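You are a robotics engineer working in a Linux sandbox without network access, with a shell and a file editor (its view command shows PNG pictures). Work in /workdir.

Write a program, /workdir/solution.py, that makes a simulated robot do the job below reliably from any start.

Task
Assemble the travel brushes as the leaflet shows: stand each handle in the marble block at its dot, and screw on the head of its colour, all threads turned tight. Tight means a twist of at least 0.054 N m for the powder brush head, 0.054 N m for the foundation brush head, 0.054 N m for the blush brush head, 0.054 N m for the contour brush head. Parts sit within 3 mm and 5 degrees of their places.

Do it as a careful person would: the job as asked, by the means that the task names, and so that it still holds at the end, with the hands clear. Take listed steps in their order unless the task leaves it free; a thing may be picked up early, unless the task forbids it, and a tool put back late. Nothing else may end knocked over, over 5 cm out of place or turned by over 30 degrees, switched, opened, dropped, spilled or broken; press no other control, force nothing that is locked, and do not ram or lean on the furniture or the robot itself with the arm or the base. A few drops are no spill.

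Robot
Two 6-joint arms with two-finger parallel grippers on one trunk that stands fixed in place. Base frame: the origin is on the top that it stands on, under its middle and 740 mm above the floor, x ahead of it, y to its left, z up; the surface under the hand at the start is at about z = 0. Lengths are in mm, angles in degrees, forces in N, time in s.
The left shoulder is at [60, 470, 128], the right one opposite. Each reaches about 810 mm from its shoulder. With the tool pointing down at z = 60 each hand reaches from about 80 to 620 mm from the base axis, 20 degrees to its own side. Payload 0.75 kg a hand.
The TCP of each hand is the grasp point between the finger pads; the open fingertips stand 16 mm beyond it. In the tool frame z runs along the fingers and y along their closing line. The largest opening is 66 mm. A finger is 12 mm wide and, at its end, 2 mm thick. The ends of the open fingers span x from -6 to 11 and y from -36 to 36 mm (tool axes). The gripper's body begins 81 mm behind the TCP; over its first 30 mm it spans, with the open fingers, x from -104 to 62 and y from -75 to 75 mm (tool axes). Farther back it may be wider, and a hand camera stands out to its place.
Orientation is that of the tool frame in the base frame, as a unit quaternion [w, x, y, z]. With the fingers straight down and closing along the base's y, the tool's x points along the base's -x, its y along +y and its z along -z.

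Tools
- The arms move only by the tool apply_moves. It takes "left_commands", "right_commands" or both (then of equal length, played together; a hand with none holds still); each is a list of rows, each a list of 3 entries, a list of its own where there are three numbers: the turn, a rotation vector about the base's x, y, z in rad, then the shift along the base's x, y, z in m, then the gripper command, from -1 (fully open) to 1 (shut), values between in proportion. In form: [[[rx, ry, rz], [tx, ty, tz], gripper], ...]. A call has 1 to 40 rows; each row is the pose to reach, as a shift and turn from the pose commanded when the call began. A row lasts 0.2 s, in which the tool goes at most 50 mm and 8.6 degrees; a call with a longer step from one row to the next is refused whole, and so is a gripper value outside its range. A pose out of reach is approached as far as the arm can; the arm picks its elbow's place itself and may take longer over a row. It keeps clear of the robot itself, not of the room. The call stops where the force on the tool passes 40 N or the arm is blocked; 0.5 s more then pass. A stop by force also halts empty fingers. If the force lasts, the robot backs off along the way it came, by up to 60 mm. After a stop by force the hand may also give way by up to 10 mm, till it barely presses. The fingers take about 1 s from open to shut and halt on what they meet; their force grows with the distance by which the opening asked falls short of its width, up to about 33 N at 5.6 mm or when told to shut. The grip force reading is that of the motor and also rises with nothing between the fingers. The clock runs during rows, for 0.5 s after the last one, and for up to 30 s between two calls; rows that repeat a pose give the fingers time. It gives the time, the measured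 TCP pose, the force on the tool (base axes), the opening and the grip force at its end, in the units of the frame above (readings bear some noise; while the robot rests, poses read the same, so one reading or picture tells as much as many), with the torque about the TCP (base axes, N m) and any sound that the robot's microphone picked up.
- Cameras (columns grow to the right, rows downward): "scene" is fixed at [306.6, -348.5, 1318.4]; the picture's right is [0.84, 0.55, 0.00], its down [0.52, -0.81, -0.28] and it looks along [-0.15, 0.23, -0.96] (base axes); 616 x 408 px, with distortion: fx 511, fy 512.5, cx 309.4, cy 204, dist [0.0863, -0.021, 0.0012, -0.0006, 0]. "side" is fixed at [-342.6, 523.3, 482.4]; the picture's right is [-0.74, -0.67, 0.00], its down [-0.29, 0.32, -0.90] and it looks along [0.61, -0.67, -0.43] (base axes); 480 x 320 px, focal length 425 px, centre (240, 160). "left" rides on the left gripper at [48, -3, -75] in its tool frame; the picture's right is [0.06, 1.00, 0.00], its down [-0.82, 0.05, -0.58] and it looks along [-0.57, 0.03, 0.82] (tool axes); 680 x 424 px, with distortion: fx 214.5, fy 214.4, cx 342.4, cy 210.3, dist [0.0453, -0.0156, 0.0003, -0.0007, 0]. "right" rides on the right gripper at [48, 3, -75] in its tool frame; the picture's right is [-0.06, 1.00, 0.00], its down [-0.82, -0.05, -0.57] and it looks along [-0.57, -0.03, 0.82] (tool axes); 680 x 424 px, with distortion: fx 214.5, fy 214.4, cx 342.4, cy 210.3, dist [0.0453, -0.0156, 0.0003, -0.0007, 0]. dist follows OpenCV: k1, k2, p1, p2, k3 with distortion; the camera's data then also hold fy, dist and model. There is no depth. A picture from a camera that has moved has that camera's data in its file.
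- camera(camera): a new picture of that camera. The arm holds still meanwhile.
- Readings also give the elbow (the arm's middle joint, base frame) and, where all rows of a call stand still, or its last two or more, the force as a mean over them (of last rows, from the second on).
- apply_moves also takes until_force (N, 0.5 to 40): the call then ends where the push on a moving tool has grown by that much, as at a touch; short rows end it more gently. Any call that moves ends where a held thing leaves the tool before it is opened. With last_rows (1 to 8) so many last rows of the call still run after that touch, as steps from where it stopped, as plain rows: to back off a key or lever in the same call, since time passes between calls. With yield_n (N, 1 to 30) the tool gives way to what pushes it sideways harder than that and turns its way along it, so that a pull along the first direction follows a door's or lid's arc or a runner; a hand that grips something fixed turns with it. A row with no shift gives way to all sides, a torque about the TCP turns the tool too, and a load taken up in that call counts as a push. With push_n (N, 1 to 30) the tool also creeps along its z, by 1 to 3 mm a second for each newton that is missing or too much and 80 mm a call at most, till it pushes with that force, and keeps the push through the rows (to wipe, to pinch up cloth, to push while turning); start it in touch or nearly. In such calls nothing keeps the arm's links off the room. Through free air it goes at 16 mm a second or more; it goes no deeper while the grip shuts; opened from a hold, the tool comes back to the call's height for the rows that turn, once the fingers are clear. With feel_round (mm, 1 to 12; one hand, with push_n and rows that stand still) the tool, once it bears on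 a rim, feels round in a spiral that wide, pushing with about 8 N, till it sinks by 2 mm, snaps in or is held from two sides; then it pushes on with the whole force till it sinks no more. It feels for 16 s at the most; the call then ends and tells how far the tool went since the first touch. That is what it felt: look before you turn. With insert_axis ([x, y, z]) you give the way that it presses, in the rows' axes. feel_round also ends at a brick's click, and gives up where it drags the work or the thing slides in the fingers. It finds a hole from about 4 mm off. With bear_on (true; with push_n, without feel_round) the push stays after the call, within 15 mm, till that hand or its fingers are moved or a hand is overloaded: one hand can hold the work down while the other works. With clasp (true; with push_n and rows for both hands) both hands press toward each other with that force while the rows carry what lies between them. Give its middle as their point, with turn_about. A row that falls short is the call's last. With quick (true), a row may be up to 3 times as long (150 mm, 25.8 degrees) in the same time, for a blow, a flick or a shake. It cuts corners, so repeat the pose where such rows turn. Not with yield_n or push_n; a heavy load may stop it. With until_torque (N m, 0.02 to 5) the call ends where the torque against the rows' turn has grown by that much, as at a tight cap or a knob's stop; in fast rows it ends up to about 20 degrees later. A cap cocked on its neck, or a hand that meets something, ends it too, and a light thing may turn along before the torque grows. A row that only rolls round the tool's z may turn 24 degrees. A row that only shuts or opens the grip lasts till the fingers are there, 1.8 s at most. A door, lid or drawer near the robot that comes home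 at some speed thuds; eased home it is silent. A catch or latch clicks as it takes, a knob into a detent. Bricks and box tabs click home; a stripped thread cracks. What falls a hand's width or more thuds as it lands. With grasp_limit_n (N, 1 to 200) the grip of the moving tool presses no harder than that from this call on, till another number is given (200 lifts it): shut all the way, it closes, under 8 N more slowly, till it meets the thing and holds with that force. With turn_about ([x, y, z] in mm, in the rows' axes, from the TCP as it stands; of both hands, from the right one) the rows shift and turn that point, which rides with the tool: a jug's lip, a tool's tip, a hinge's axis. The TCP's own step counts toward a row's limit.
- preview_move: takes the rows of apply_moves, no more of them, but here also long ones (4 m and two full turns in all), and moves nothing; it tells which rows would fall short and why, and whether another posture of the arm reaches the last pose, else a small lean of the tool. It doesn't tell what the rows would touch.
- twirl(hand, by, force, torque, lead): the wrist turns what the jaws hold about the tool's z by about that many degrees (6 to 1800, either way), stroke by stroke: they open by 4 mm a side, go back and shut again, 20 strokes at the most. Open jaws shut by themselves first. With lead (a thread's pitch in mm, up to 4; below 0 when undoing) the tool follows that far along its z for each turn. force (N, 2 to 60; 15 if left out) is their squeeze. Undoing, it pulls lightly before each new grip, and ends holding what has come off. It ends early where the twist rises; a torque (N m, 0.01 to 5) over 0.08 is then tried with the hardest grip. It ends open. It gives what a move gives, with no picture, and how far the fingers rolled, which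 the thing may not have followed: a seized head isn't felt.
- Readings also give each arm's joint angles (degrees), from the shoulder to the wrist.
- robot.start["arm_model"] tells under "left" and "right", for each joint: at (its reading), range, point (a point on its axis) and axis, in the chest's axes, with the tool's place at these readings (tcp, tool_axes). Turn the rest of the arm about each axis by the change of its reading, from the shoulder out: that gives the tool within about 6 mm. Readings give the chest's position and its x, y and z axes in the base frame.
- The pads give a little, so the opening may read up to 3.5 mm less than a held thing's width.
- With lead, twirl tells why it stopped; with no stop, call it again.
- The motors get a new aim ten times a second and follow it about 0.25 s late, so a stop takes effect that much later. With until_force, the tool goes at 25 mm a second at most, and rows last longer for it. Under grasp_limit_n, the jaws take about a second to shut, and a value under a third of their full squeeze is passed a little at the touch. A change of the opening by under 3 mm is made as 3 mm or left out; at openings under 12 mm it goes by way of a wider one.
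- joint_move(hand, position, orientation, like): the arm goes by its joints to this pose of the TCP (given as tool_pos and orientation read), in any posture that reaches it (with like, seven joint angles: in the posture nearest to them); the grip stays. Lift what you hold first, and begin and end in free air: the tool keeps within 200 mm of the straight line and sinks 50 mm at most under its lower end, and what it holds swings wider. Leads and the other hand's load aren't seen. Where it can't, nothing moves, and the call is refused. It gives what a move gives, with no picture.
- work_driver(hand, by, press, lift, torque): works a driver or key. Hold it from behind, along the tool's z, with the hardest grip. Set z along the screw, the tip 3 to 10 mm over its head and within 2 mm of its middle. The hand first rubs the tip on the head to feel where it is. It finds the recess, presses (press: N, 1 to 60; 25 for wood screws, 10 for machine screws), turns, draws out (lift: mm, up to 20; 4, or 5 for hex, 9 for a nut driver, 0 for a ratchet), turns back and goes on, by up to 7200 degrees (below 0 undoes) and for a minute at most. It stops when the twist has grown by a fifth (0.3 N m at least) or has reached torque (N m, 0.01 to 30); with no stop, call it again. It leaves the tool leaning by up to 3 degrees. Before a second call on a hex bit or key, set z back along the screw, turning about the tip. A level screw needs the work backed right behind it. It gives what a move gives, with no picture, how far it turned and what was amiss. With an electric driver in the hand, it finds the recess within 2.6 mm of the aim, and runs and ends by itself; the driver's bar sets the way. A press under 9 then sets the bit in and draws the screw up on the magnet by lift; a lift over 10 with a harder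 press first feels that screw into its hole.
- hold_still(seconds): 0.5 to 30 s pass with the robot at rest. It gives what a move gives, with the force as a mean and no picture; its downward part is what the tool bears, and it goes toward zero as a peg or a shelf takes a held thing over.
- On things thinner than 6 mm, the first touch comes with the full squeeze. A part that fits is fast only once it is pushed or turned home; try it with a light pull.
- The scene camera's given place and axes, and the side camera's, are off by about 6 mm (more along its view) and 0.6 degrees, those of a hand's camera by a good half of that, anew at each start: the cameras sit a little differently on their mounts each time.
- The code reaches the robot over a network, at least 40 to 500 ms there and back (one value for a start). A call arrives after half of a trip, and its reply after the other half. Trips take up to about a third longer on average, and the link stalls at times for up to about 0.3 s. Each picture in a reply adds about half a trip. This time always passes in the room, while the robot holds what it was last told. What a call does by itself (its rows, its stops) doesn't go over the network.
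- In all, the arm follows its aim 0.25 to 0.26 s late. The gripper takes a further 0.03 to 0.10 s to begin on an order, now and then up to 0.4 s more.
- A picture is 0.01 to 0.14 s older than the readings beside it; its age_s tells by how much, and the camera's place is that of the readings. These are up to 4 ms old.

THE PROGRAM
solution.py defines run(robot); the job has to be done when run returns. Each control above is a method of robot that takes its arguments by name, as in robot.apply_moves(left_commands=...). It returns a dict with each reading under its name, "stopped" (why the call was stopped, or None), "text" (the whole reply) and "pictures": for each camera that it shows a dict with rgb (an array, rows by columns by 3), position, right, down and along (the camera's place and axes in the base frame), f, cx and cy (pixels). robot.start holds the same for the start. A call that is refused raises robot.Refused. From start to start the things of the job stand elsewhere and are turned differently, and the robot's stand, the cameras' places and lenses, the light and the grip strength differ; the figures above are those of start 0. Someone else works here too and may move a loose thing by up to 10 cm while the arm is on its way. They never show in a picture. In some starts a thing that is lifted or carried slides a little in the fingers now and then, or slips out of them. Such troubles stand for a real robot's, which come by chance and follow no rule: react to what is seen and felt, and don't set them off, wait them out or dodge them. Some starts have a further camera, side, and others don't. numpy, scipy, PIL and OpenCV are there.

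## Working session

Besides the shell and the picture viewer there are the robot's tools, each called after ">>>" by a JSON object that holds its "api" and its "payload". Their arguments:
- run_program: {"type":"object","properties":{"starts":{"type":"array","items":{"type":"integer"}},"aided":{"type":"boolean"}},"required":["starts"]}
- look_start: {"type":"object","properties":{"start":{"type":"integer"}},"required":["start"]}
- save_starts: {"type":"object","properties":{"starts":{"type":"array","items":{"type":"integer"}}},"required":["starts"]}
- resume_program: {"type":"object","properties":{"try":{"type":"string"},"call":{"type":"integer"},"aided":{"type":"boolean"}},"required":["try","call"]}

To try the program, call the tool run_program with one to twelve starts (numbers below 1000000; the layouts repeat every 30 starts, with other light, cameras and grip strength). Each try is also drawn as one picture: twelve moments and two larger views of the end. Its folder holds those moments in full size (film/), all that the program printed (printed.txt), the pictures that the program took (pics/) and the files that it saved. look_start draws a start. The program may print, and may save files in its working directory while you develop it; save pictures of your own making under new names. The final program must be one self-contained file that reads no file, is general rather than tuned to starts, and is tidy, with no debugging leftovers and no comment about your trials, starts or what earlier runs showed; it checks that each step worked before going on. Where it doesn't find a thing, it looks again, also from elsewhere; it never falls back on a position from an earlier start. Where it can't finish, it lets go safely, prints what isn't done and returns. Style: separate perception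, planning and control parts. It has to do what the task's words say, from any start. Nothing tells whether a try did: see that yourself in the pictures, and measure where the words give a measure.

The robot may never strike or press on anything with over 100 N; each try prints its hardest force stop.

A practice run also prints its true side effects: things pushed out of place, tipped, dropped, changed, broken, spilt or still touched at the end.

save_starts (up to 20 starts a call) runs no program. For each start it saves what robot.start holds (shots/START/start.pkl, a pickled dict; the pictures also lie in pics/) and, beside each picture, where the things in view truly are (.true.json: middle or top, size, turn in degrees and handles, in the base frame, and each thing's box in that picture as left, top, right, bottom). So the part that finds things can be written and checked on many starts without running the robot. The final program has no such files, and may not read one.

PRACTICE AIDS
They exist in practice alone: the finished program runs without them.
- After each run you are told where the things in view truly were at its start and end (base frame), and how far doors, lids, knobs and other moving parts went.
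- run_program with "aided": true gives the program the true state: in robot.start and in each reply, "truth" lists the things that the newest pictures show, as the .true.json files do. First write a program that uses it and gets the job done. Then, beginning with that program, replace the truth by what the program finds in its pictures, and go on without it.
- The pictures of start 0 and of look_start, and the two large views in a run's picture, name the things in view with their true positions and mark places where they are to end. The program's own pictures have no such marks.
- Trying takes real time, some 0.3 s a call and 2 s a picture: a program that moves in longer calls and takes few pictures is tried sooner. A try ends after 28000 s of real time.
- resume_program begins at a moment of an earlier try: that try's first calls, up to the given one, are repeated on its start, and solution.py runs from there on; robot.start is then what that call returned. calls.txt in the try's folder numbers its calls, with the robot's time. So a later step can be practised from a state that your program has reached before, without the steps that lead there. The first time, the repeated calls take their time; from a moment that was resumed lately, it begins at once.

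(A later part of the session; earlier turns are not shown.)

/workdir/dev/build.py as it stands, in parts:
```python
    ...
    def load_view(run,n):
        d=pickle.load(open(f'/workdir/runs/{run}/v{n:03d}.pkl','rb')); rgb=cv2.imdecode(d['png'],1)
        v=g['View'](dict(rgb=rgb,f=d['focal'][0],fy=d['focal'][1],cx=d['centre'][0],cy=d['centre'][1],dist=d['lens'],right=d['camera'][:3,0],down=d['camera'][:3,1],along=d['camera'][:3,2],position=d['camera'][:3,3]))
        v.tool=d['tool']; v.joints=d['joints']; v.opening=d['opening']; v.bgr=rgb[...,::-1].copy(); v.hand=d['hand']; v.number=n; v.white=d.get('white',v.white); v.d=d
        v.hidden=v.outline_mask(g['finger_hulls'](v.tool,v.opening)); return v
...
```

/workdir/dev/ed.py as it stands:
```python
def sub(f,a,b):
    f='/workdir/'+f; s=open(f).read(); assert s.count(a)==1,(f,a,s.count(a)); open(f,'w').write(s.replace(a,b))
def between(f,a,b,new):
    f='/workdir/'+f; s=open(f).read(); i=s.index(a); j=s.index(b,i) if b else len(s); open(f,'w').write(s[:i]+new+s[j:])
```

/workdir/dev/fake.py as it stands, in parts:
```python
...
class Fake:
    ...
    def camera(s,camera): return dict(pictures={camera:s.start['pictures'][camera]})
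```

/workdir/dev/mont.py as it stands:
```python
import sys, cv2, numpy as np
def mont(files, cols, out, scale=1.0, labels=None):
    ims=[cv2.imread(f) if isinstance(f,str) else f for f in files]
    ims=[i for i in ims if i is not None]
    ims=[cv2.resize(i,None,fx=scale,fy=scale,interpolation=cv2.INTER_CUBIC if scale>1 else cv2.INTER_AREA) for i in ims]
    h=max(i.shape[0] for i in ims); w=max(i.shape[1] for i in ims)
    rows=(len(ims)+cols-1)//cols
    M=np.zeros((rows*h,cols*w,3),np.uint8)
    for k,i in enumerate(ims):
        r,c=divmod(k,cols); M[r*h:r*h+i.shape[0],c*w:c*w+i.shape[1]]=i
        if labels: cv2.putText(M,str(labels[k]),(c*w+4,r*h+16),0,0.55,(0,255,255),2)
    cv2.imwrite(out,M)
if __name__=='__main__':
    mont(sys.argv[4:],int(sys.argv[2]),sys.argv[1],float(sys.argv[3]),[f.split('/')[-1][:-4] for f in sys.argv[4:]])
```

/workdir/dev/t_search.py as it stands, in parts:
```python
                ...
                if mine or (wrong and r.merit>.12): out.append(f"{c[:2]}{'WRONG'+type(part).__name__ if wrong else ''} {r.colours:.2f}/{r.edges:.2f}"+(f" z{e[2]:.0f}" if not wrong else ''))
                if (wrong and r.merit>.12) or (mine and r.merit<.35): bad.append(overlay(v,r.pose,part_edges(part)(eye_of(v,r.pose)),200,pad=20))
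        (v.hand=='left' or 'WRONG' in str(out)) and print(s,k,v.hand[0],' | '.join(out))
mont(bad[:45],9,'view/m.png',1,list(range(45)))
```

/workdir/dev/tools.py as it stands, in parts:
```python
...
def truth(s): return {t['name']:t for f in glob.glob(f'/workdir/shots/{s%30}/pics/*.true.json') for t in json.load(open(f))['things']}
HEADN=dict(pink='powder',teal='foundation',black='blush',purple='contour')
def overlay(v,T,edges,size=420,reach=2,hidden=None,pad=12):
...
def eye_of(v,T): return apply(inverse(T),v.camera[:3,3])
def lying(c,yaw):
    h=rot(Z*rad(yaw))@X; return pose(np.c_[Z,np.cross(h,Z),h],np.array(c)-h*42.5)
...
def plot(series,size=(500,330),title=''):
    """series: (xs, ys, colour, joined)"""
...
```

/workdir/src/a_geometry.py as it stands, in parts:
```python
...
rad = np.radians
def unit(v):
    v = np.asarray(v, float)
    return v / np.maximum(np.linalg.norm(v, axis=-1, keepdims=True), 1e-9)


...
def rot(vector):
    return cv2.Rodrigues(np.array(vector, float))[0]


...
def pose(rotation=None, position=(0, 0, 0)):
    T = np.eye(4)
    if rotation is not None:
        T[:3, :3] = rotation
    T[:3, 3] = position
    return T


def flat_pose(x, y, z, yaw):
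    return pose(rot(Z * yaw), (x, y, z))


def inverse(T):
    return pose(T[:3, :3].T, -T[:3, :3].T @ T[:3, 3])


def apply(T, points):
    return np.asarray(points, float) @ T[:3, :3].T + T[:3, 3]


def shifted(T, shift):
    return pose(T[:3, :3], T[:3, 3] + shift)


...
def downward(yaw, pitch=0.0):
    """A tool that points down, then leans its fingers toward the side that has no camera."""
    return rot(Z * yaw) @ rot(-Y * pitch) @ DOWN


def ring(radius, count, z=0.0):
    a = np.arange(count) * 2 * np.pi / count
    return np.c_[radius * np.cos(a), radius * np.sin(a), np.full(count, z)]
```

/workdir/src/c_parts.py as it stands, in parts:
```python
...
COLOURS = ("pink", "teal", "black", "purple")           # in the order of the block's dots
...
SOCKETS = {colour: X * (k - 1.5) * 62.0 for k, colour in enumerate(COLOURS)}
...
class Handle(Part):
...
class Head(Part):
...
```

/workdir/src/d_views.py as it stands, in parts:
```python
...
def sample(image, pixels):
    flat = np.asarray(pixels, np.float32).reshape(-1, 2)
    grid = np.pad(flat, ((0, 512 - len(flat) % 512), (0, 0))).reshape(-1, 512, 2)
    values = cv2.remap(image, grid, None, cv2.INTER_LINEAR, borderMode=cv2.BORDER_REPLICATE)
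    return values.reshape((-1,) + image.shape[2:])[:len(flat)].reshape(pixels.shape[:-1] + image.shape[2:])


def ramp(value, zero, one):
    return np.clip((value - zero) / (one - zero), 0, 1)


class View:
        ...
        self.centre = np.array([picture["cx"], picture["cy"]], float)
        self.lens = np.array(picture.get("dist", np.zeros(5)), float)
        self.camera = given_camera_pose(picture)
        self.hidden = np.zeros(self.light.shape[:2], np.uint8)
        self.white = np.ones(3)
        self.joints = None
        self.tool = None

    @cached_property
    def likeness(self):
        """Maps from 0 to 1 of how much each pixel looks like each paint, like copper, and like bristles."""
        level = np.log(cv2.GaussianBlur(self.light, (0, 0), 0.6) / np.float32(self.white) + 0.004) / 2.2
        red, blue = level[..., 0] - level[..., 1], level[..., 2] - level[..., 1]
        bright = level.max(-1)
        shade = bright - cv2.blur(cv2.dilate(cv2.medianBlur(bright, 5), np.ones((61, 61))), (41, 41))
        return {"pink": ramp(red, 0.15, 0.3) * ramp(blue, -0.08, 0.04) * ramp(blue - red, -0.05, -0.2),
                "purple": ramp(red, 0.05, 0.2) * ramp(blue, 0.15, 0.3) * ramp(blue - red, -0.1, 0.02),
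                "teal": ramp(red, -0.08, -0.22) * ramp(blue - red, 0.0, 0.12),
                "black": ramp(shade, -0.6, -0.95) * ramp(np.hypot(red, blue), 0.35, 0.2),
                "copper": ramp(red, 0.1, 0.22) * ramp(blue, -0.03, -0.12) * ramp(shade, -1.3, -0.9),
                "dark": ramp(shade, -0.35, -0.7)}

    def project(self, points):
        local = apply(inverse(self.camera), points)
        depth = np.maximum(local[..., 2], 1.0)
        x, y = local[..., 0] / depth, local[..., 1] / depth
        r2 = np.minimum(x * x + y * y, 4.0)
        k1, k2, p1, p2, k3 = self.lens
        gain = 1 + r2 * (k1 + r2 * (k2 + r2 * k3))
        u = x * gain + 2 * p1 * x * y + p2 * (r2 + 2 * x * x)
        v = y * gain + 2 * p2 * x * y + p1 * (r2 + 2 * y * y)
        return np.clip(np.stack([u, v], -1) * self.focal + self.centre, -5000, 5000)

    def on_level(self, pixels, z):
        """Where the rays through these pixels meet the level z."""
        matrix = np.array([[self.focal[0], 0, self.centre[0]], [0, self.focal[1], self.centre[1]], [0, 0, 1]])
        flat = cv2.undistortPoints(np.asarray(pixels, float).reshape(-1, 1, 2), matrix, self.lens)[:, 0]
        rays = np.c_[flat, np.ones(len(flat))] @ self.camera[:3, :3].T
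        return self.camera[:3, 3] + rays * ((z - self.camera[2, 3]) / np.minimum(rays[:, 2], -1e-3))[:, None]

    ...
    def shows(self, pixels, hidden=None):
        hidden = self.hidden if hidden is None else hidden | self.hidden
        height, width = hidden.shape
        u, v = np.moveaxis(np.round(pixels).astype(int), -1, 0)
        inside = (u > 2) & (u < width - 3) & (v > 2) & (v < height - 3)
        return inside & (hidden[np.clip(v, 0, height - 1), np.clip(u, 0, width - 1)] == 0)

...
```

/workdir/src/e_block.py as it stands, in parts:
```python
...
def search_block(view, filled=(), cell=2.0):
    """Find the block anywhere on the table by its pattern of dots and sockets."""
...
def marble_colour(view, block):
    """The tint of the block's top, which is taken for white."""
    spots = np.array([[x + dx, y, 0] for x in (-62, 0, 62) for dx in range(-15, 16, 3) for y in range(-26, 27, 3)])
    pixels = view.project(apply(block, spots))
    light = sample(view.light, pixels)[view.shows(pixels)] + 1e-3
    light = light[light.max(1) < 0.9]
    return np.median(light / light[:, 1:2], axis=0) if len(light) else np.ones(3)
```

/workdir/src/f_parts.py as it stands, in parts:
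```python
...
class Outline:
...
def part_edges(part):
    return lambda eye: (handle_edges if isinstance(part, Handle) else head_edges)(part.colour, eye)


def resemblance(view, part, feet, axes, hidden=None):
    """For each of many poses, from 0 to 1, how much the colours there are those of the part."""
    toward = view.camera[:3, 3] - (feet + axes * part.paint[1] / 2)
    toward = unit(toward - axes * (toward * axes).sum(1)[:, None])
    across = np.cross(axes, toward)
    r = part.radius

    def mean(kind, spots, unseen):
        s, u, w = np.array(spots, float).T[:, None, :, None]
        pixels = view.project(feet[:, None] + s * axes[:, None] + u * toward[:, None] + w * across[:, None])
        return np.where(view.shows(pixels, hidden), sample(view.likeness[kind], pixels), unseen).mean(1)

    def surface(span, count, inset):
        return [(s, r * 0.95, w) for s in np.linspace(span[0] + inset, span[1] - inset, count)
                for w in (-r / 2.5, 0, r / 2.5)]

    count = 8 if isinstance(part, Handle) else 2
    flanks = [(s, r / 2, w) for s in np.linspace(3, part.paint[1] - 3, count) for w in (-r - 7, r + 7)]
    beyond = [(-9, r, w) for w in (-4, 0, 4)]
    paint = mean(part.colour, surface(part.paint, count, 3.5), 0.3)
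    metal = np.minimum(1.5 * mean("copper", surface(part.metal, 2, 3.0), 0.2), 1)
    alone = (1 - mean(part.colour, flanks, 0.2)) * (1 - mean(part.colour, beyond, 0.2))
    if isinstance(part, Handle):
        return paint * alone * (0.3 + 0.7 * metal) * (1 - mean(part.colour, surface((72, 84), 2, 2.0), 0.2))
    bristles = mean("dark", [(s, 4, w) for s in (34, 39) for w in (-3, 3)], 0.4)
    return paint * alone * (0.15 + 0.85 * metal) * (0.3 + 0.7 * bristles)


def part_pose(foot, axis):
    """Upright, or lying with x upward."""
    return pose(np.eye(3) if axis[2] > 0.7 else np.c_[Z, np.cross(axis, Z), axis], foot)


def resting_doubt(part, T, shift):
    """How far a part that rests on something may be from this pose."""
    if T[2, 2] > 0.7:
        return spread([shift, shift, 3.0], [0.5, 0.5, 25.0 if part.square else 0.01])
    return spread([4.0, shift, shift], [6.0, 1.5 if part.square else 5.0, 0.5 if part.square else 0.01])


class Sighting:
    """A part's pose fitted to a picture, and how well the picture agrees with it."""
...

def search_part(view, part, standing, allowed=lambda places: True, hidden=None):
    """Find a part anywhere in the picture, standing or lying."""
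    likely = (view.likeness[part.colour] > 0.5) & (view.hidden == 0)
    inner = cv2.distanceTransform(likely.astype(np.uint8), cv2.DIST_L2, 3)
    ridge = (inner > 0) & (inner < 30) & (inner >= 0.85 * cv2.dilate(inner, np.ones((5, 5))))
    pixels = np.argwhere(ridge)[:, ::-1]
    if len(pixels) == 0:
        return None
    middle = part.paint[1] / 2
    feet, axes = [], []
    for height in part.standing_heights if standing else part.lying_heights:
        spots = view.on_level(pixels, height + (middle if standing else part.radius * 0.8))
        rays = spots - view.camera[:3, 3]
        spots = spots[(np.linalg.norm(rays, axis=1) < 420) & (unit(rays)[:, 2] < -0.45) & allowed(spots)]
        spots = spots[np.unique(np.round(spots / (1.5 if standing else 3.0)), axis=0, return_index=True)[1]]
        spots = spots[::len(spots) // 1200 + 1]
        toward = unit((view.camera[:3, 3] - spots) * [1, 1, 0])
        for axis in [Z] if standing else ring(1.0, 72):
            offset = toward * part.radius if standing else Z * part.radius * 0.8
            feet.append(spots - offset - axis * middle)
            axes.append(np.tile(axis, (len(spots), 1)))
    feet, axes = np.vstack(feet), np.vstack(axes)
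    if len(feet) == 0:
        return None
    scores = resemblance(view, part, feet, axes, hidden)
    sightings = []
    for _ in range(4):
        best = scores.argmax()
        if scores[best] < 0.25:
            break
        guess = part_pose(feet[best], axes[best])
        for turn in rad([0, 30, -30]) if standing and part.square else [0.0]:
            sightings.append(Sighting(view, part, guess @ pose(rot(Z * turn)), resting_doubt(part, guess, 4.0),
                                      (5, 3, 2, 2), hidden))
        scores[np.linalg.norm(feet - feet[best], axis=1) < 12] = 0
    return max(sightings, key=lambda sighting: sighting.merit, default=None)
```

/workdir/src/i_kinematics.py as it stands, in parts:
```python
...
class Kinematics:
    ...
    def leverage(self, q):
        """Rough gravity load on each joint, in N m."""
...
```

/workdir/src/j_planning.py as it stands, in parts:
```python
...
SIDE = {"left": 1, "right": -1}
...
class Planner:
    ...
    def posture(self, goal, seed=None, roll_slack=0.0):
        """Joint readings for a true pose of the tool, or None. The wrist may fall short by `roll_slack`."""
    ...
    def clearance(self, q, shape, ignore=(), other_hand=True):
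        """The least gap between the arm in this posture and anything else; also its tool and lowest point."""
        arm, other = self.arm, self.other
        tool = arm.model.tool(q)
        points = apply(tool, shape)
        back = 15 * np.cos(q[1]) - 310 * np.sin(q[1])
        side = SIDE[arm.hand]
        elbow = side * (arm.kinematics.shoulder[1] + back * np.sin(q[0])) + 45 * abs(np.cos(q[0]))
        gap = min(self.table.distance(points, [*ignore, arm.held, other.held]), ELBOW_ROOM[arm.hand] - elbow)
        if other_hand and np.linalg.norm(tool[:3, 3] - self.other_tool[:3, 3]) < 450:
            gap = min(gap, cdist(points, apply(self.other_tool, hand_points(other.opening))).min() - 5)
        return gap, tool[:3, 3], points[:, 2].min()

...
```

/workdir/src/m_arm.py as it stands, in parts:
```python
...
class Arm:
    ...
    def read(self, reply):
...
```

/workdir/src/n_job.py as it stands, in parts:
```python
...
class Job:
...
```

```bash
cd /workdir && python3 - <<'E'
import sys; sys.path.insert(0,'dev')
from ed import *
sub('src/j_planning.py','''        side = SIDE[arm.hand]
        elbow = side * (arm.kinematics.shoulder[1] + back * np.sin(q[0])) + 45 * abs(np.cos(q[0]))
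''','''        elbow = abs(arm.kinematics.shoulder[1]) + back * np.sin(q[0]) + 45 * abs(np.cos(q[0]))
''')
E
cat > dev/reach2.py <<'E'
import sys; from fake import *
g['LEVEL']=0
f=Fake(0); job=Job(f); R=job.right; print(np.degrees(R.kinematics.limits).round())
for d in (450,500,530,545,560,570,580):
    p=R.kinematics.shoulder*[1,1,0]+rot(Z*rad(70))@X*d
    qs=[R.planner.posture(pose(downward(0),p+Z*z)) for z in (105,130,150)]
    print(d,[None if q is None else np.degrees(q[:5]).round().tolist() for q in qs], qs[0] is not None and R.kinematics.leverage(qs[0]).round(1))
for n in range(30):
    f=Fake(n); job=Job(f); T=truth(n); B=T['marble block']; job.table.block=flat_pose(*B['centre'][:2],36,rad(B['yaw'])); L=T['leaflet']; job.table.leaflet=flat_pose(*L['centre'][:2],0,rad(L['yaw']+90))@pose(None,[-96,0,0])
    out=[]; R=job.right
    for c in COLOURS:
        s=apply(job.table.block,SOCKETS[c]); d=np.linalg.norm((s-R.kinematics.shoulder)[:2])
        if d<525: continue
        qs=[R.planner.posture(pose(downward(rad(B['yaw']+k),rad(20)),np.r_[s[:2],36+61+30]),None,rad(5)) for k in (90,-90,0,180)]
        out.append(f'{c} {d:.0f} '+str([None if q is None else int(np.degrees(q[2])) for q in qs]))
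    out and print(n,' | '.join(out))
E
cd dev && python3 reach2.py
```

```text
[[-175.  175.]
 [-104.   70.]
 [   2.  178.]
 [-175.  175.]
 [-105.  126.]
 [-175.  175.]]
450 [[70.0, 21.0, 85.0, 0.0, 74.0], [70.0, 20.0, 82.0, 0.0, 78.0], [70.0, 19.0, 79.0, 0.0, 82.0]] [ 0.   7.3  3.9  0.1  0.  -0. ]
500 [[70.0, 31.0, 69.0, 0.0, 80.0], [70.0, 30.0, 66.0, 0.0, 85.0], [70.0, 30.0, 62.0, 0.0, 88.0]] [ 0.   8.3  4.   0.1  0.  -0. ]
530 [[70.0, 38.0, 57.0, 0.0, 85.0], [70.0, 38.0, 52.0, 0.0, 90.0], [70.0, 38.0, 48.0, 0.0, 94.0]] [ 0.   8.9  4.   0.1  0.  -0. ]
545 [[70.0, 42.0, 49.0, 0.0, 89.0], [70.0, 42.0, 44.0, 0.0, 94.0], [70.0, 43.0, 39.0, 0.0, 98.0]] [ 0.   9.2  4.   0.1  0.  -0. ]
560 [[70.0, 47.0, 40.0, 0.0, 93.0], [70.0, 48.0, 33.0, 0.0, 99.0], [70.0, 51.0, 24.0, 0.0, 105.0]] [ 0.   9.5  4.   0.1  0.  -0. ]
570 [[70.0, 52.0, 31.0, 0.0, 97.0], [70.0, 56.0, 19.0, 0.0, 106.0], None] [ 0.   9.7  4.   0.1  0.  -0. ]
580 [None, None, None] False
0 black 544 [74, None, 59, 19] | purple 572 [62, None, 49, None]
3 pink 657 [None, None, None, None] | teal 636 [None, 26, None, None] | black 620 [None, 41, None, None] | purple 611 [None, 48, None, None]
5 black 527 [65, 41, 80, None] | purple 585 [31, None, 59, None]
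6 black 564 [29, 28, 69, None] | purple 626 [None, None, 38, None]
8 teal 533 [None, 79, 57, 44] | black 548 [None, 73, 54, 25] | purple 569 [None, 65, 46, None]
9 purple 537 [70, None, 71, None]
11 pink 543 [None, 70, None, 67]
12 black 533 [None, 77, 63, 34] | purple 560 [None, 67, 55, None]
13 pink 566 [None, 66, None, 48] | teal 544 [None, 74, 29, 56] | black 529 [None, 80, 46, 59]
14 pink 540 [52, 42, None, 77]
15 pink 546 [61, None, None, 71]
16 pink 540 [61, 26, None, 75]
17 teal 530 [60, 43, 79, None] | black 590 [None, None, 57, None] | purple 651 [None, None, None, None]
18 pink 620 [None, None, None, 35] | teal 567 [None, 53, None, 63]
19 pink 532 [73, None, None, 72]
21 pink 544 [55, 30, None, 75]
23 pink 528 [45, 61, None, 80]
24 pink 535 [64, 27, None, 76]
27 pink 548 [55, 21, None, 73]
28 pink 572 [65, None, 32, None] | teal 585 [59, None, 26, None] | black 604 [49, None, None, None] | purple 629 [28, None, None, None]
29 pink 562 [46, None, None, 68]
```

```bash
cd /workdir && time python3 dev/t_search.py; grep -h "view" runs/009_start1/log.txt | tail -7
```

```text
1 13 l pi 0.84/0.84 z-5 | te 1.00/0.72 z0 | bl 0.37/0.72 z-14 | blWRONGHead 0.48/0.40 | pu 1.00/0.83 z-3
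1 14 l pi 1.00/0.80 z-2 | te 0.88/0.93 z2 | blWRONGHandle 0.31/0.37 | pu 1.00/0.96 z1
1 16 r piWRONGHandle 0.47/0.39 | pi 1.00/0.95 z-4 | te 0.83/0.88 z-2 | blWRONGHandle 0.45/0.29 | bl 1.00/0.89 z-4 | pu 0.91/0.90 z-2
3 10 l pi 0.83/0.85 z-8 | te 0.63/0.91 z2 | bl 0.75/0.91 z-4 | pu 0.49/0.83 z-3
3 11 l pi 0.73/0.90 z-3 | te 0.63/0.84 z-3 | bl 0.66/0.96 z-1 | pu 0.70/0.95 z-1
3 14 r pi 0.93/0.93 z-3 | te 0.73/0.95 z-3 | blWRONGHandle 0.47/0.39 | bl 0.95/0.91 z-4 | pu 0.76/0.77 z-2
6 13 l pi 0.85/0.71 z-1 | te 0.82/0.58 z3 | bl 0.79/0.54 z4 | pu 0.53/0.80 z-9
6 14 l pi 0.70/0.82 z-3 | te 0.77/0.71 z6 | bl 0.67/0.86 z-1 | pu 0.88/0.90 z3
6 15 r pi 0.83/0.96 z-3 | te 0.18/0.88 z-4 | blWRONGHandle 0.32/0.41 | blWRONGHead 0.92/0.89 | None
6 16 r pi 0.97/0.88 z-4 | te 0.76/0.92 z-2 | blWRONGHead 0.55/0.94 | None
6 17 r pi 0.85/0.97 z-3 | te 0.49/0.91 z-4 | blWRONGHandle 0.29/0.46 | bl 0.96/0.93 z-4 | None
11 13 l pi 0.69/0.67 z-5 | te 0.88/0.62 z2 | bl 0.48/0.31 z0 | pu 0.72/0.82 z-1
11 14 l pi 1.00/0.78 z-4 | te 1.00/0.83 z-0 | bl 0.62/0.37 z-4 | pu 1.00/0.87 z-1
11 17 r pi 0.91/0.96 z-5 | te 0.82/0.86 z-3 | blWRONGHandle 0.39/0.46 | bl 0.95/0.89 z-3 | pu 0.72/0.93 z-3
13 13 l pi 1.00/0.67 z-8 | te 0.83/0.97 z-1 | bl 0.72/0.85 z-3 | pu 0.97/0.89 z-6
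13 14 l pi 0.64/0.90 z-2 | te 0.41/0.96 z0 | bl 0.64/0.39 z2 | pu 0.40/1.00 z-4
13 15 r pi 0.98/0.90 z-3 | te 0.89/0.92 z-2 | blWRONGHandle 0.52/0.32 | bl 0.64/0.88 z-2 | pu 0.75/0.88 z-3
13 16 r piWRONGHandle 0.41/0.33 | pi 0.99/0.92 z-3 | te 0.54/0.91 z-3 | bl 0.81/0.81 z-3 | pu 0.87/0.94 z-3
17 13 l pi 1.00/0.83 z-7 | te 1.00/0.90 z3 | bl 0.82/0.90 z3 | pu 1.00/0.85 z-0
17 14 l pi 0.70/0.90 z0 | te 0.56/0.78 z6 | bl 0.77/0.92 z1 | pu 0.67/0.96 z2
17 15 r pi 0.91/0.96 z-4 | te 0.82/0.93 z-2 | blWRONGHandle 0.52/0.40 | bl 0.88/0.93 z-3 | pu 0.71/0.90 z-2
17 16 r piWRONGHandle 0.37/0.48 | pi 0.96/0.95 z-5 | te 0.49/0.89 z-3 | bl 0.96/0.97 z-4 | pu 0.86/0.83 z-3
19 13 l pi 0.94/0.59 z2 | te 1.00/0.95 z3 | bl 0.63/0.89 z1 | pu 0.93/0.76 z-4
19 14 l pi 1.00/0.79 z-1 | te 1.00/0.94 z4 | blWRONGHandle 0.45/0.48 | pu 1.00/0.91 z0
19 16 r piWRONGHandle 0.37/0.45 | pi 0.97/0.92 z-4 | te 0.87/0.88 z-3 | bl 0.91/0.93 z-3 | pu 0.83/0.90 z-2
20 12 r - | - | blWRONGHead 0.64/0.71 | -
20 13 l pi 0.84/0.57 z4 | te 0.90/0.66 z0 | bl 0.49/0.49 z-10 | pu 0.80/0.60 z1
20 14 l pi 0.95/0.79 z-1 | te 0.65/0.85 z0 | blWRONGHandle 0.38/0.35 | pu 0.71/0.60 z-4
20 15 r pi 0.82/0.95 z-3 | te 0.84/0.86 z-3 | blWRONGHandle 0.30/0.40 | bl 0.99/0.91 z-3 | pu 0.63/0.89 z-2
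24 13 l pi 0.59/0.69 z-0 | te 0.75/0.85 z1 | bl 0.41/0.35 z1 | blWRONGHead 0.51/0.37 | pu 0.71/0.85 z-1
24 14 l pi 1.00/0.46 z1 | te 1.00/0.92 z4 | blWRONGHandle 0.37/0.33 | pu 1.00/0.88 z2
24 15 r None | te 0.60/0.94 z-1 | blWRONGHandle 0.38/0.48 | bl 0.94/0.92 z-2 | -
28 12 l pi 0.92/0.68 z-3 | te 0.99/0.90 z2 | bl 0.72/0.75 z-1 | pu 0.78/0.84 z2
28 13 l pi 0.67/0.87 z-1 | te 0.64/0.93 z4 | bl 0.39/0.90 z2 | pu 0.66/0.86 z2
28 16 r pi 0.72/0.86 z-5 | te 0.61/0.92 z-5 | blWRONGHandle 0.39/0.33 | bl 0.94/0.90 z-5 | pu 0.37/0.87 z-4
64   view 11 right [228.58 -60.86 163.9 ] 65.9
68   view 12 right [248.05 -50.13 136.93] 65.9
84   view 13 left [299.54 219.64 196.28] 65.9
95   view 14 left [256.51 174.43 176.51] 65.9
105   view 15 right [ 281.57 -329.45  168.33] 65.9
111   view 16 right [ 219.72 -274.81  147.89] 65.9
118   view 17 right [ 350.29 -252.02  146.07] 65.9
real	0m32.310s
user	0m28.576s
sys	0m3.611s
```

View /workdir/view/m.png

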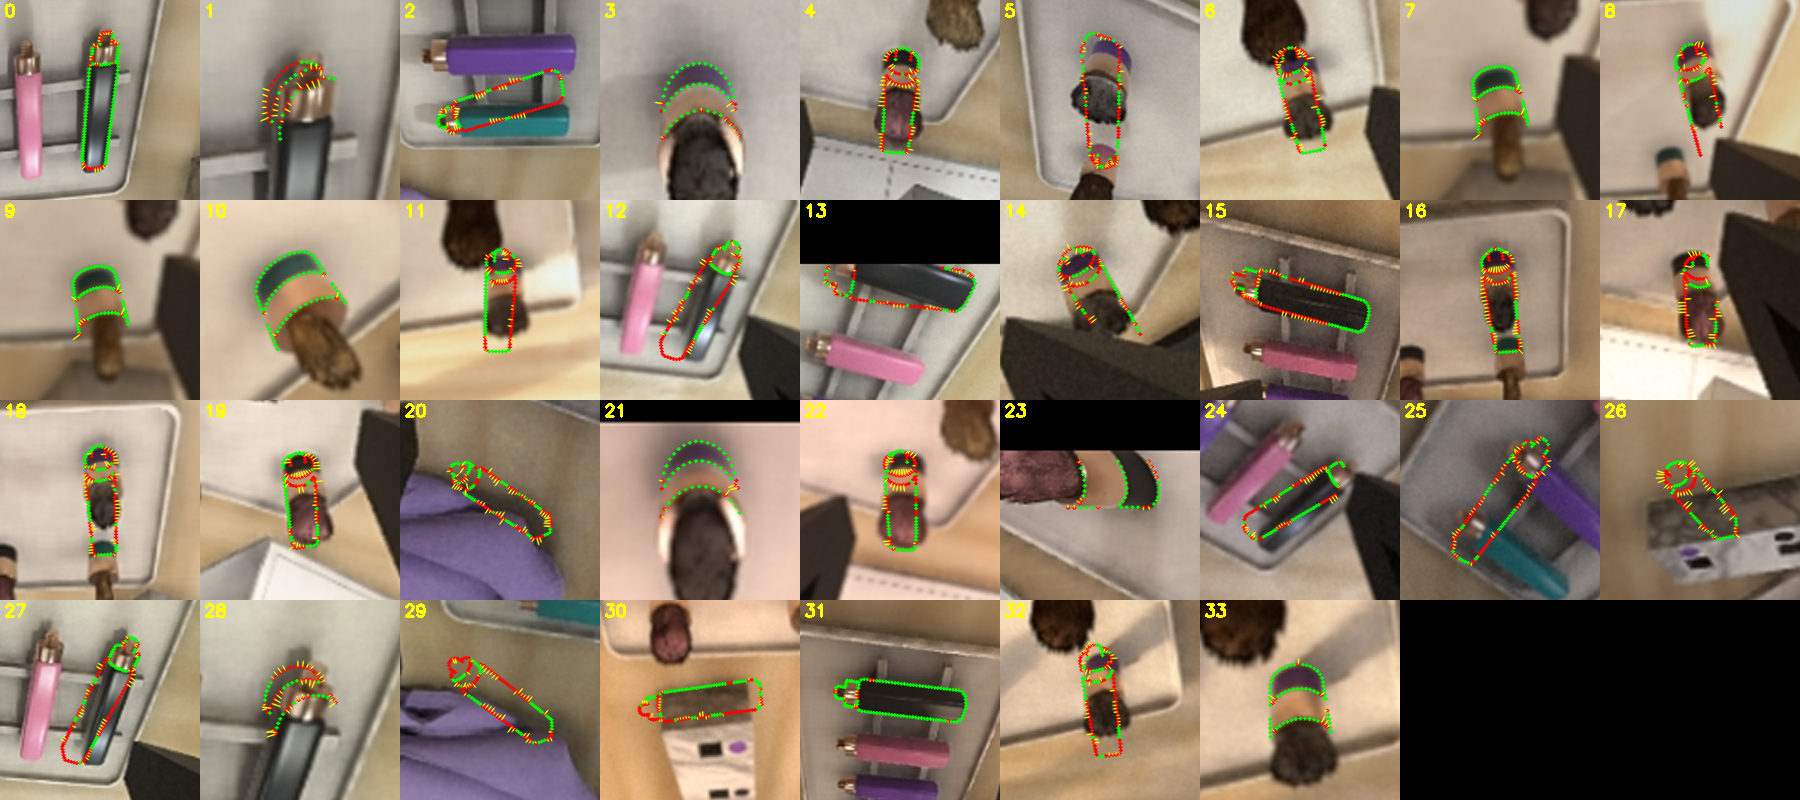

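```bash
cd /workdir && cat > dev/t_col.py <<'E'
import sys; sys.path.insert(0,'/workdir/dev')
from tools import *
def measure(view,part,T):
    toward=unit(eye_of(view,T)*[1,1,0]); across=np.cross(Z,toward)
    pts=np.array([Z*s+toward*part.radius*.9+across*w*part.radius for s in np.linspace(3,part.paint[1]-3,8) for w in np.linspace(-.6,.6,7)])
    px=view.project(apply(T,pts)); ok=view.shows(px)
    if ok.sum()<20: return None
    L=sample(view.light,px)[ok]/view.white
    lev=np.log(L+.004)/2.2; br=lev.max(1)
    full=np.log(view.light/np.float32(view.white)+.004).max(-1).astype(np.float32)/2.2
    ref=sample(cv2.blur(cv2.dilate(cv2.medianBlur(full,5),np.ones((61,61))),(41,41)),px).mean()
    return np.r_[np.median(lev[:,0]-lev[:,1]),np.median(lev[:,2]-lev[:,1]),np.median(br)-ref]
data=[]
for s in (1,3,6,11,13,17,19,20,24,28):
    run=f'009_start{s}'; n=len(glob.glob(f'runs/{run}/v*.pkl')); T=truth(s)
    W={'left':[],'right':[]}
    for k in (1,2,3,8,9):
        v=load_view(run,k); f=search_block(v)
        if f: W[v.hand].append(marble_colour(v,f.pose))
    for k in range(n-4,n+1):
        v=load_view(run,k); v.white=np.median(W[v.hand],0); d=v.d; d['white']=v.white; pickle.dump(d,open(f'runs/{run}/v{k:03d}.pkl','wb'))
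        for c in COLOURS:
            if v.hand=='left': p=Handle(c); t=T[c+' brush handle']; p.pose=lying(t['centre'],t['yaw']+90)
            else: p=Head(c); t=T[HEADN[c]+' brush head']; p.pose=part_pose(np.r_[t['centre'][:2],4.],Z)
            best=max((Sighting(v,p,shifted(p.pose,[a,b,0]),resting_doubt(p,p.pose,5),(5,3,2,2)) for a in(-6,0,6) for b in(-6,0,6)),key=lambda s:s.edges*(.3+s.colours))
            if best.edges>.65:
                m=measure(v,p,best.pose)
                if m is not None: data.append((v.hand=='left',c,m))
    print(s,{h:np.median(W[h],0).round(2) for h in W})
C=dict(pink=(180,100,255),teal=(150,150,0),black=(0,0,0),purple=(200,0,130))
ims=[]
for kind in(True,False):
    for ax in(1,2):
        ims.append(plot([([m[0] for k,cc,m in data if k==kind and cc==c],[m[ax] for k,cc,m in data if k==kind and cc==c],C[c],False) for c in COLOURS],(450,330),('handle' if kind else 'head')+' red vs '+('blue','shade')[ax-1]))
cv2.imwrite('view/m.png',np.vstack([np.hstack(ims[:2]),np.hstack(ims[2:])]))
E
python3 dev/t_col.py
```

```text
1 {'left': array([0.97, 1.  , 0.96], dtype=float32), 'right': array([0.99, 1.  , 0.98], dtype=float32)}
3 {'left': array([1.15, 1.  , 0.85], dtype=float32), 'right': array([1.05, 1.  , 0.86], dtype=float32)}
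6 {'left': array([1.25, 1.  , 0.79], dtype=float32), 'right': array([1.16, 1.  , 0.83], dtype=float32)}
11 {'left': array([0.94, 1.  , 0.95], dtype=float32), 'right': array([1.08, 1.  , 0.81], dtype=float32)}
13 {'left': array([1.26, 1.  , 0.77], dtype=float32), 'right': array([1.27, 1.  , 0.77], dtype=float32)}
17 {'left': array([1.11, 1.  , 0.85], dtype=float32), 'right': array([1.08, 1.  , 0.92], dtype=float32)}
19 {'left': array([1.01, 1.  , 1.01], dtype=float32), 'right': array([1.34, 1.  , 0.88], dtype=float32)}
20 {'left': array([1.04, 1.  , 1.03], dtype=float32), 'right': array([1.11, 1.  , 0.94], dtype=float32)}
24 {'left': array([0.96, 1.  , 0.9 ], dtype=float32), 'right': array([1.37, 1.  , 0.73], dtype=float32)}
28 {'left': array([1.26, 1.  , 0.76], dtype=float32), 'right': array([1.23, 1.  , 0.75], dtype=float32)}
```

View /workdir/view/m.png

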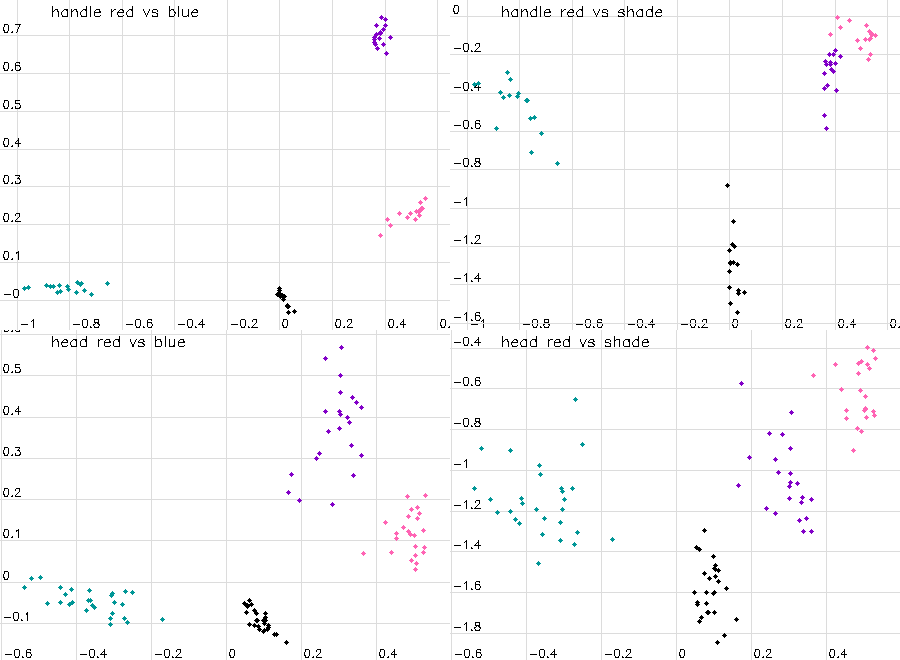

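```bash
cd /workdir && python3 - <<'E'
import sys; sys.path.insert(0,'dev')
from ed import *
between('src/d_views.py','        return {"pink": ramp(red','                "copper"','''        bluish = blue - 0.6 * red
        black = ramp(shade, -0.5, -0.85) * ramp(np.abs(red - 0.07), 0.22, 0.12) * ramp(np.abs(blue + 0.05), 0.21, 0.11)
        return {"pink": ramp(red, 0.18, 0.33) * ramp(blue, -0.08, 0.04) * ramp(bluish, 0.0, -0.1),
                "purple": ramp(red, 0.04, 0.17) * ramp(blue, 0.08, 0.22) * ramp(bluish, -0.05, 0.05),
                "teal": ramp(red, -0.07, -0.2) * ramp(blue - red, 0.0, 0.12),
                "black": cv2.morphologyEx(black, cv2.MORPH_CLOSE, np.ones((7, 7))),
''')
between('src/f_parts.py','def search_part',None,'''def search_part(view, part, standing, allowed=lambda places: True, hidden=None):
    """Find a part anywhere in the picture, standing or lying. Gives the best sighting, or None."""
    likely = (view.likeness[part.colour] > 0.5) & (view.hidden == 0)
    if hidden is not None:
        likely &= hidden == 0
    inner = cv2.distanceTransform(likely.astype(np.uint8), cv2.DIST_L2, 3)
    ridge = (inner > 0) & (inner < 30) & (inner >= 0.85 * cv2.dilate(inner, np.ones((5, 5))))
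    pixels = np.argwhere(ridge)[:, ::-1]
    if len(pixels) == 0:
        return None
    middle = part.paint[1] / 2
    feet, axes = [], []
    for height in part.standing_heights if standing else part.lying_heights:
        spots = view.on_level(pixels, height + (middle if standing else part.radius * 0.8))
        rays = spots - view.camera[:3, 3]
        spots = spots[(np.linalg.norm(rays, axis=1) < 420) & (unit(rays)[:, 2] < -0.45) & allowed(spots)]
        spots = spots[np.unique(np.round(spots / (1.5 if standing else 3.0)), axis=0, return_index=True)[1]]
        spots = spots[::len(spots) // 1200 + 1]
        toward = unit((view.camera[:3, 3] - spots) * [1, 1, 0])
        for axis in [Z] if standing else ring(1.0, 72):
            offset = toward * part.radius if standing else Z * part.radius * 0.8
            feet.append(spots - offset - axis * middle)
            axes.append(np.tile(axis, (len(spots), 1)))
    feet, axes = np.vstack(feet), np.vstack(axes)
    if len(feet) == 0:
        return None
    scores = resemblance(view, part, feet, axes, hidden)
    sightings = []
    for _ in range(10):
        best = scores.argmax()
        if scores[best] < 0.25:
            break
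        guess = part_pose(feet[best], axes[best])
        for turn in rad([0, 30, -30]) if standing and part.square else [0.0]:
            start = guess @ pose(rot(Z * turn))
            sightings.append(Sighting(view, part, start, resting_doubt(part, guess, 4.0), (6, 4, 3, 2, 2), hidden))
        if sightings[-1].merit > 0.75:
            break
        scores[(np.linalg.norm((feet - feet[best])[:, :2], axis=1) < 8) & (axes @ axes[best] > np.cos(rad(8)))] = 0
    sightings = [sighting for sighting in sightings if sighting.edges > 0.58 and sighting.colours > 0.3]
    return max(sightings, key=lambda sighting: sighting.merit * sighting.edges, default=None)
''')
s=open('dev/t_search.py').read()
s=s.replace("(v.hand=='left' or 'WRONG' in str(out)) and print","('WRONG' in str(out) or 'None' in str(out) or len(sys.argv)>1) and print").replace("r.merit<.35","r.merit<.4")
open('dev/t_search.py','w').write(s)
E
time python3 dev/t_search.py
```

```text
6 13 l None | te 0.70/0.60 z6 | bl 0.76/0.63 z-1 | pu 0.53/0.78 z-9
6 15 r pi 0.80/0.96 z-3 | None | bl 0.92/0.91 z-2 | pu 0.58/0.85 z-2
6 16 r pi 0.93/0.88 z-4 | te 0.79/0.92 z-2 | blWRONGHead 0.75/0.94 | pu 0.46/0.81 z-1
11 13 l pi 0.46/0.66 z-5 | te 0.69/0.81 z-5 | None | pu 0.72/0.80 z-2
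11 14 l pi 0.71/0.78 z-5 | te 1.00/0.82 z-1 | None | pu 1.00/0.84 z-2
13 14 l pi 0.39/0.91 z-1 | te 0.40/0.97 z5 | None | pu 0.40/1.00 z-4
19 13 l pi 0.67/0.59 z3 | te 1.00/0.95 z3 | blWRONGHandle 0.31/0.66 | pu 0.95/0.77 z-12
19 17 r None | te 0.73/0.93 z-3 | blWRONGHead 0.84/0.94 | pu 0.86/0.94 z-2
20 12 r - | - | blWRONGHead 0.65/0.68 | -
20 13 l pi 0.56/0.62 z3 | te 0.86/0.72 z-1 | None | pu 0.82/0.60 z1
20 14 l pi 0.64/0.77 z-3 | te 0.65/0.84 z0 | None | pu 0.73/0.69 z-0
20 16 r pi 0.96/0.86 z-5 | te 0.66/0.86 z-3 | bl 0.99/0.91 z-5 | None
24 14 l pi 0.77/0.87 z-2 | te 1.00/0.92 z2 | None | pu 1.00/0.85 z-0
24 15 r None | te 0.60/0.94 z-1 | bl 0.99/0.92 z-2 | -
28 13 l pi 0.46/0.88 z2 | te 0.65/0.91 z4 | None | pu 0.66/0.87 z2
28 14 r pi 0.87/0.94 z-4 | te 0.56/0.89 z-3 | blWRONGHead 0.92/0.89 | pu 0.86/0.78 z-3
28 16 r pi 0.69/0.86 z-5 | te 0.61/0.92 z-5 | blWRONGHead 0.98/0.96 | pu 0.75/0.87 z-4
real	0m45.841s
user	0m41.914s
sys	0m4.549s
```

View /workdir/view/m.png

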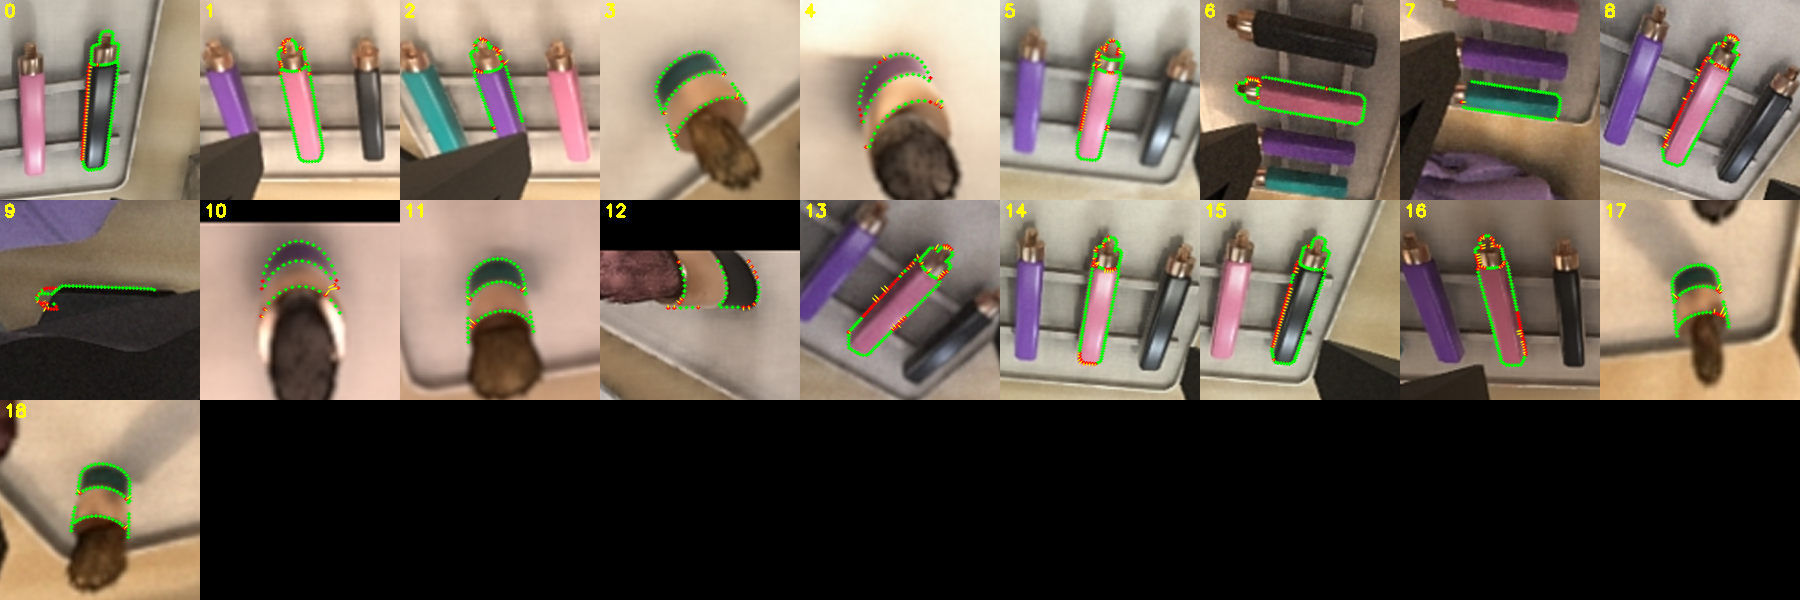

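```bash
cd /workdir && python3 - <<'E'
import sys; sys.path.insert(0,'dev')
from ed import *
sub('src/d_views.py','ramp(red, 0.18, 0.33) * ramp(blue, -0.08, 0.04) * ramp(bluish, 0.0, -0.1)','ramp(red, 0.13, 0.26) * ramp(blue, -0.08, 0.04) * ramp(bluish, 0.04, -0.03)')
from tools import *
ims=[]
for s,k in ((11,13),(11,14),(13,14),(20,13),(20,14),(24,14),(28,13),(19,13)):
    v=load_view(f'009_start{s}',k); t=truth(s)['black brush handle']; c=v.project(np.array([t['centre']]))[0].astype(int)
    def cr(im): 
        im=cv2.copyMakeBorder(im,60,60,60,60,0); return cv2.resize(im[c[1]:c[1]+120,c[0]:c[0]+120],None,fx=1.8,fy=1.8)
    L=v.likeness; m=np.dstack([L['black'],L['copper'],L['dark']*0])
    ims.append(np.vstack([cr(v.bgr),cr((m*255).astype(np.uint8))]))
cv2.imwrite('view/m.png',np.hstack(ims))
E
```

```text
(no output)
```

View /workdir/view/m.png

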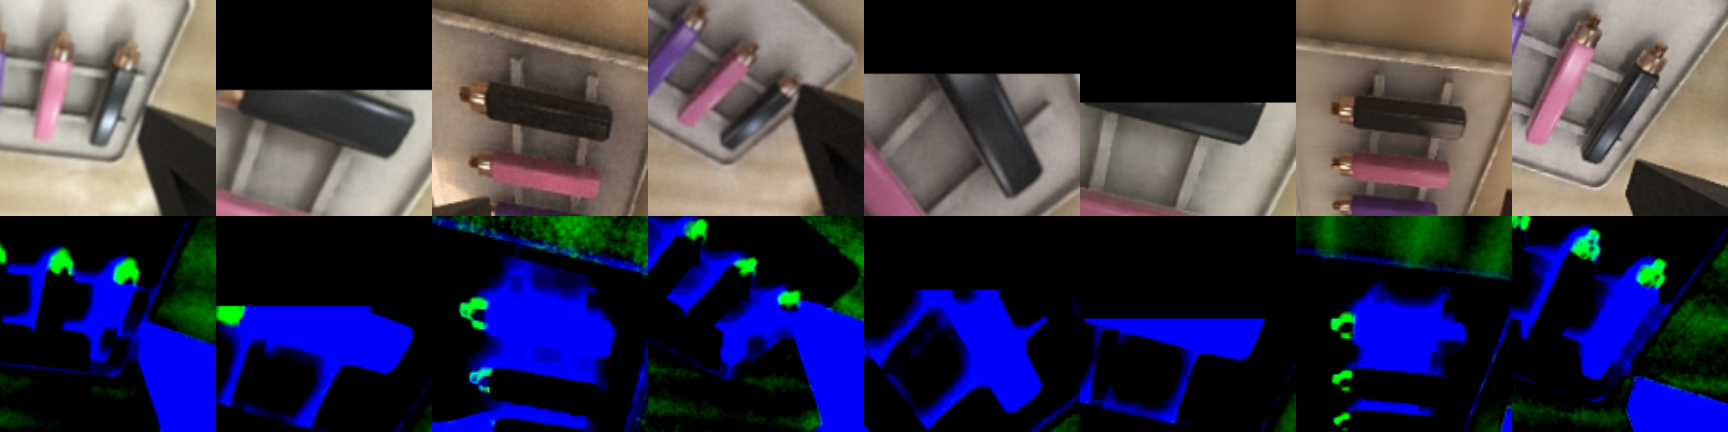

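```bash
cd /workdir && python3 - <<'E'
import sys; sys.path.insert(0,'dev')
from ed import *
between('src/d_views.py','    @cached_property\n    def likeness','                "copper"','''    @cached_property
    def tones(self):
        """For each pixel, how much redder and bluer than white it is, and how much darker than its surroundings."""
        level = np.log(cv2.GaussianBlur(self.light, (0, 0), 0.6) / np.float32(self.white) + 0.004) / 2.2
        bright = level.max(-1)
        shade = bright - cv2.blur(cv2.dilate(cv2.medianBlur(bright, 5), np.ones((61, 61))), (41, 41))
        return np.dstack([level[..., 0] - level[..., 1], level[..., 2] - level[..., 1], shade])

    @cached_property
    def likeness(self):
        """Maps from 0 to 1 of how much each pixel looks like each paint, like copper, and like bristles."""
        red, blue, shade = np.moveaxis(self.tones, -1, 0)
        bluish = blue - 0.6 * red
        black = ramp(shade, -0.8, -1.15) * ramp(np.abs(red - 0.07), 0.22, 0.12) * ramp(np.abs(blue + 0.05), 0.21, 0.11)
        return {"pink": ramp(red, 0.13, 0.26) * ramp(blue, -0.08, 0.04) * ramp(bluish, 0.04, -0.03),
                "purple": ramp(red, 0.04, 0.17) * ramp(blue, 0.08, 0.22) * ramp(bluish, -0.05, 0.05),
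                "teal": ramp(red, -0.07, -0.2) * ramp(blue - red, 0.0, 0.12),
                "black": cv2.morphologyEx(black, cv2.MORPH_CLOSE, np.ones((7, 7))),
''')
sub('src/f_parts.py','def part_pose(','''def paint_seen(view, part, T, hidden=None):
    """The name of the paint on a part in this pose, or None."""
    toward = unit(apply(inverse(T), view.camera[:3, 3]) * [1, 1, 0])
    points = [Z * height + (0.9 * toward + aside * np.cross(Z, toward)) * part.radius
              for height in np.linspace(3, part.paint[1] - 3, 8) for aside in np.linspace(-0.6, 0.6, 7)]
    pixels = view.project(apply(T, points))
    shown = view.shows(pixels, hidden)
    if shown.mean() < 0.7:
        return None
    red, blue, shade = np.median(sample(view.tones, pixels)[shown], axis=0)
    if red < -0.08:
        return "teal"
    if blue > 0.09 and blue - 0.6 * red > -0.02:
        return "purple"
    if red > 0.26:
        return "pink"
    return "black" if shade < -0.7 else None


def part_pose(''')
sub('src/f_parts.py',"if sighting.edges > 0.58 and sighting.colours > 0.3]","if sighting.edges > 0.58 and sighting.colours > 0.3\n                 and paint_seen(view, part, sighting.pose, hidden) == part.colour]")
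E
time python3 dev/t_search.py
```

```text
1 13 l pi 0.91/0.85 z2 | te 1.00/0.77 z1 | None | pu 1.00/0.80 z-1
3 10 l pi 0.89/0.83 z-8 | te 0.63/0.92 z3 | bl 0.72/0.90 z-3 | None
6 15 r pi 0.85/0.96 z-3 | None | bl 0.92/0.91 z-2 | pu 0.58/0.85 z-2
11 13 l pi 0.72/0.70 z0 | te 0.69/0.81 z-5 | None | pu 0.72/0.80 z-2
19 17 r None | te 0.73/0.93 z-3 | bl 0.36/0.88 z-0 | pu 0.86/0.94 z-2
20 12 r - | - | blWRONGHead 0.62/0.68 | -
20 13 l pi 0.70/0.64 z0 | te 0.86/0.72 z-1 | None | pu 0.82/0.60 z1
20 16 r pi 0.99/0.86 z-5 | te 0.66/0.86 z-3 | bl 0.93/0.91 z-5 | None
24 14 l pi 1.00/0.87 z-2 | te 1.00/0.92 z2 | None | pu 1.00/0.85 z-0
24 15 r None | te 0.60/0.94 z-1 | bl 0.90/0.92 z-2 | -
real	0m36.477s
user	0m34.131s
sys	0m3.045s
```

```bash
cd /workdir && python3 - <<'E'
import sys; sys.path.insert(0,'dev')
from tools import *
ims=[]
for s,k,c in ((1,13,'black'),(11,13,'black'),(20,13,'black'),(3,10,'purple'),(19,13,'black'),(24,13,'black')):
    v=load_view(f'009_start{s}',k); t=truth(s)[c+' brush handle']; p=Handle(c); p.pose=lying(t['centre'],t['yaw']+90)
    best=max((Sighting(v,p,shifted(p.pose,[a,b,0]),resting_doubt(p,p.pose,5),(5,3,2,2)) for a in(-6,0,6) for b in(-6,0,6)),key=lambda s:s.edges)
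    print(s,k,best.colours,best.edges,paint_seen(v,p,best.pose))
    a=overlay(v,best.pose,part_edges(p)(eye_of(v,best.pose)),250); v.bgr=(np.dstack([v.likeness[c]]*3)*255).astype(np.uint8)
    ims.append(np.vstack([a,overlay(v,best.pose,part_edges(p)(eye_of(v,best.pose)),250)]))
cv2.imwrite('view/m.png',np.hstack(ims))
E
```

```text
1 13 0.37500933 0.7142857142857143 black
11 13 0.3260661 0.625 black
20 13 0.57160777 0.9213483146067416 black
3 10 0.49400002 0.9078947368421053 None
19 13 0.79370993 0.8947368421052632 black
24 13 0.08059466 0.6 black
```

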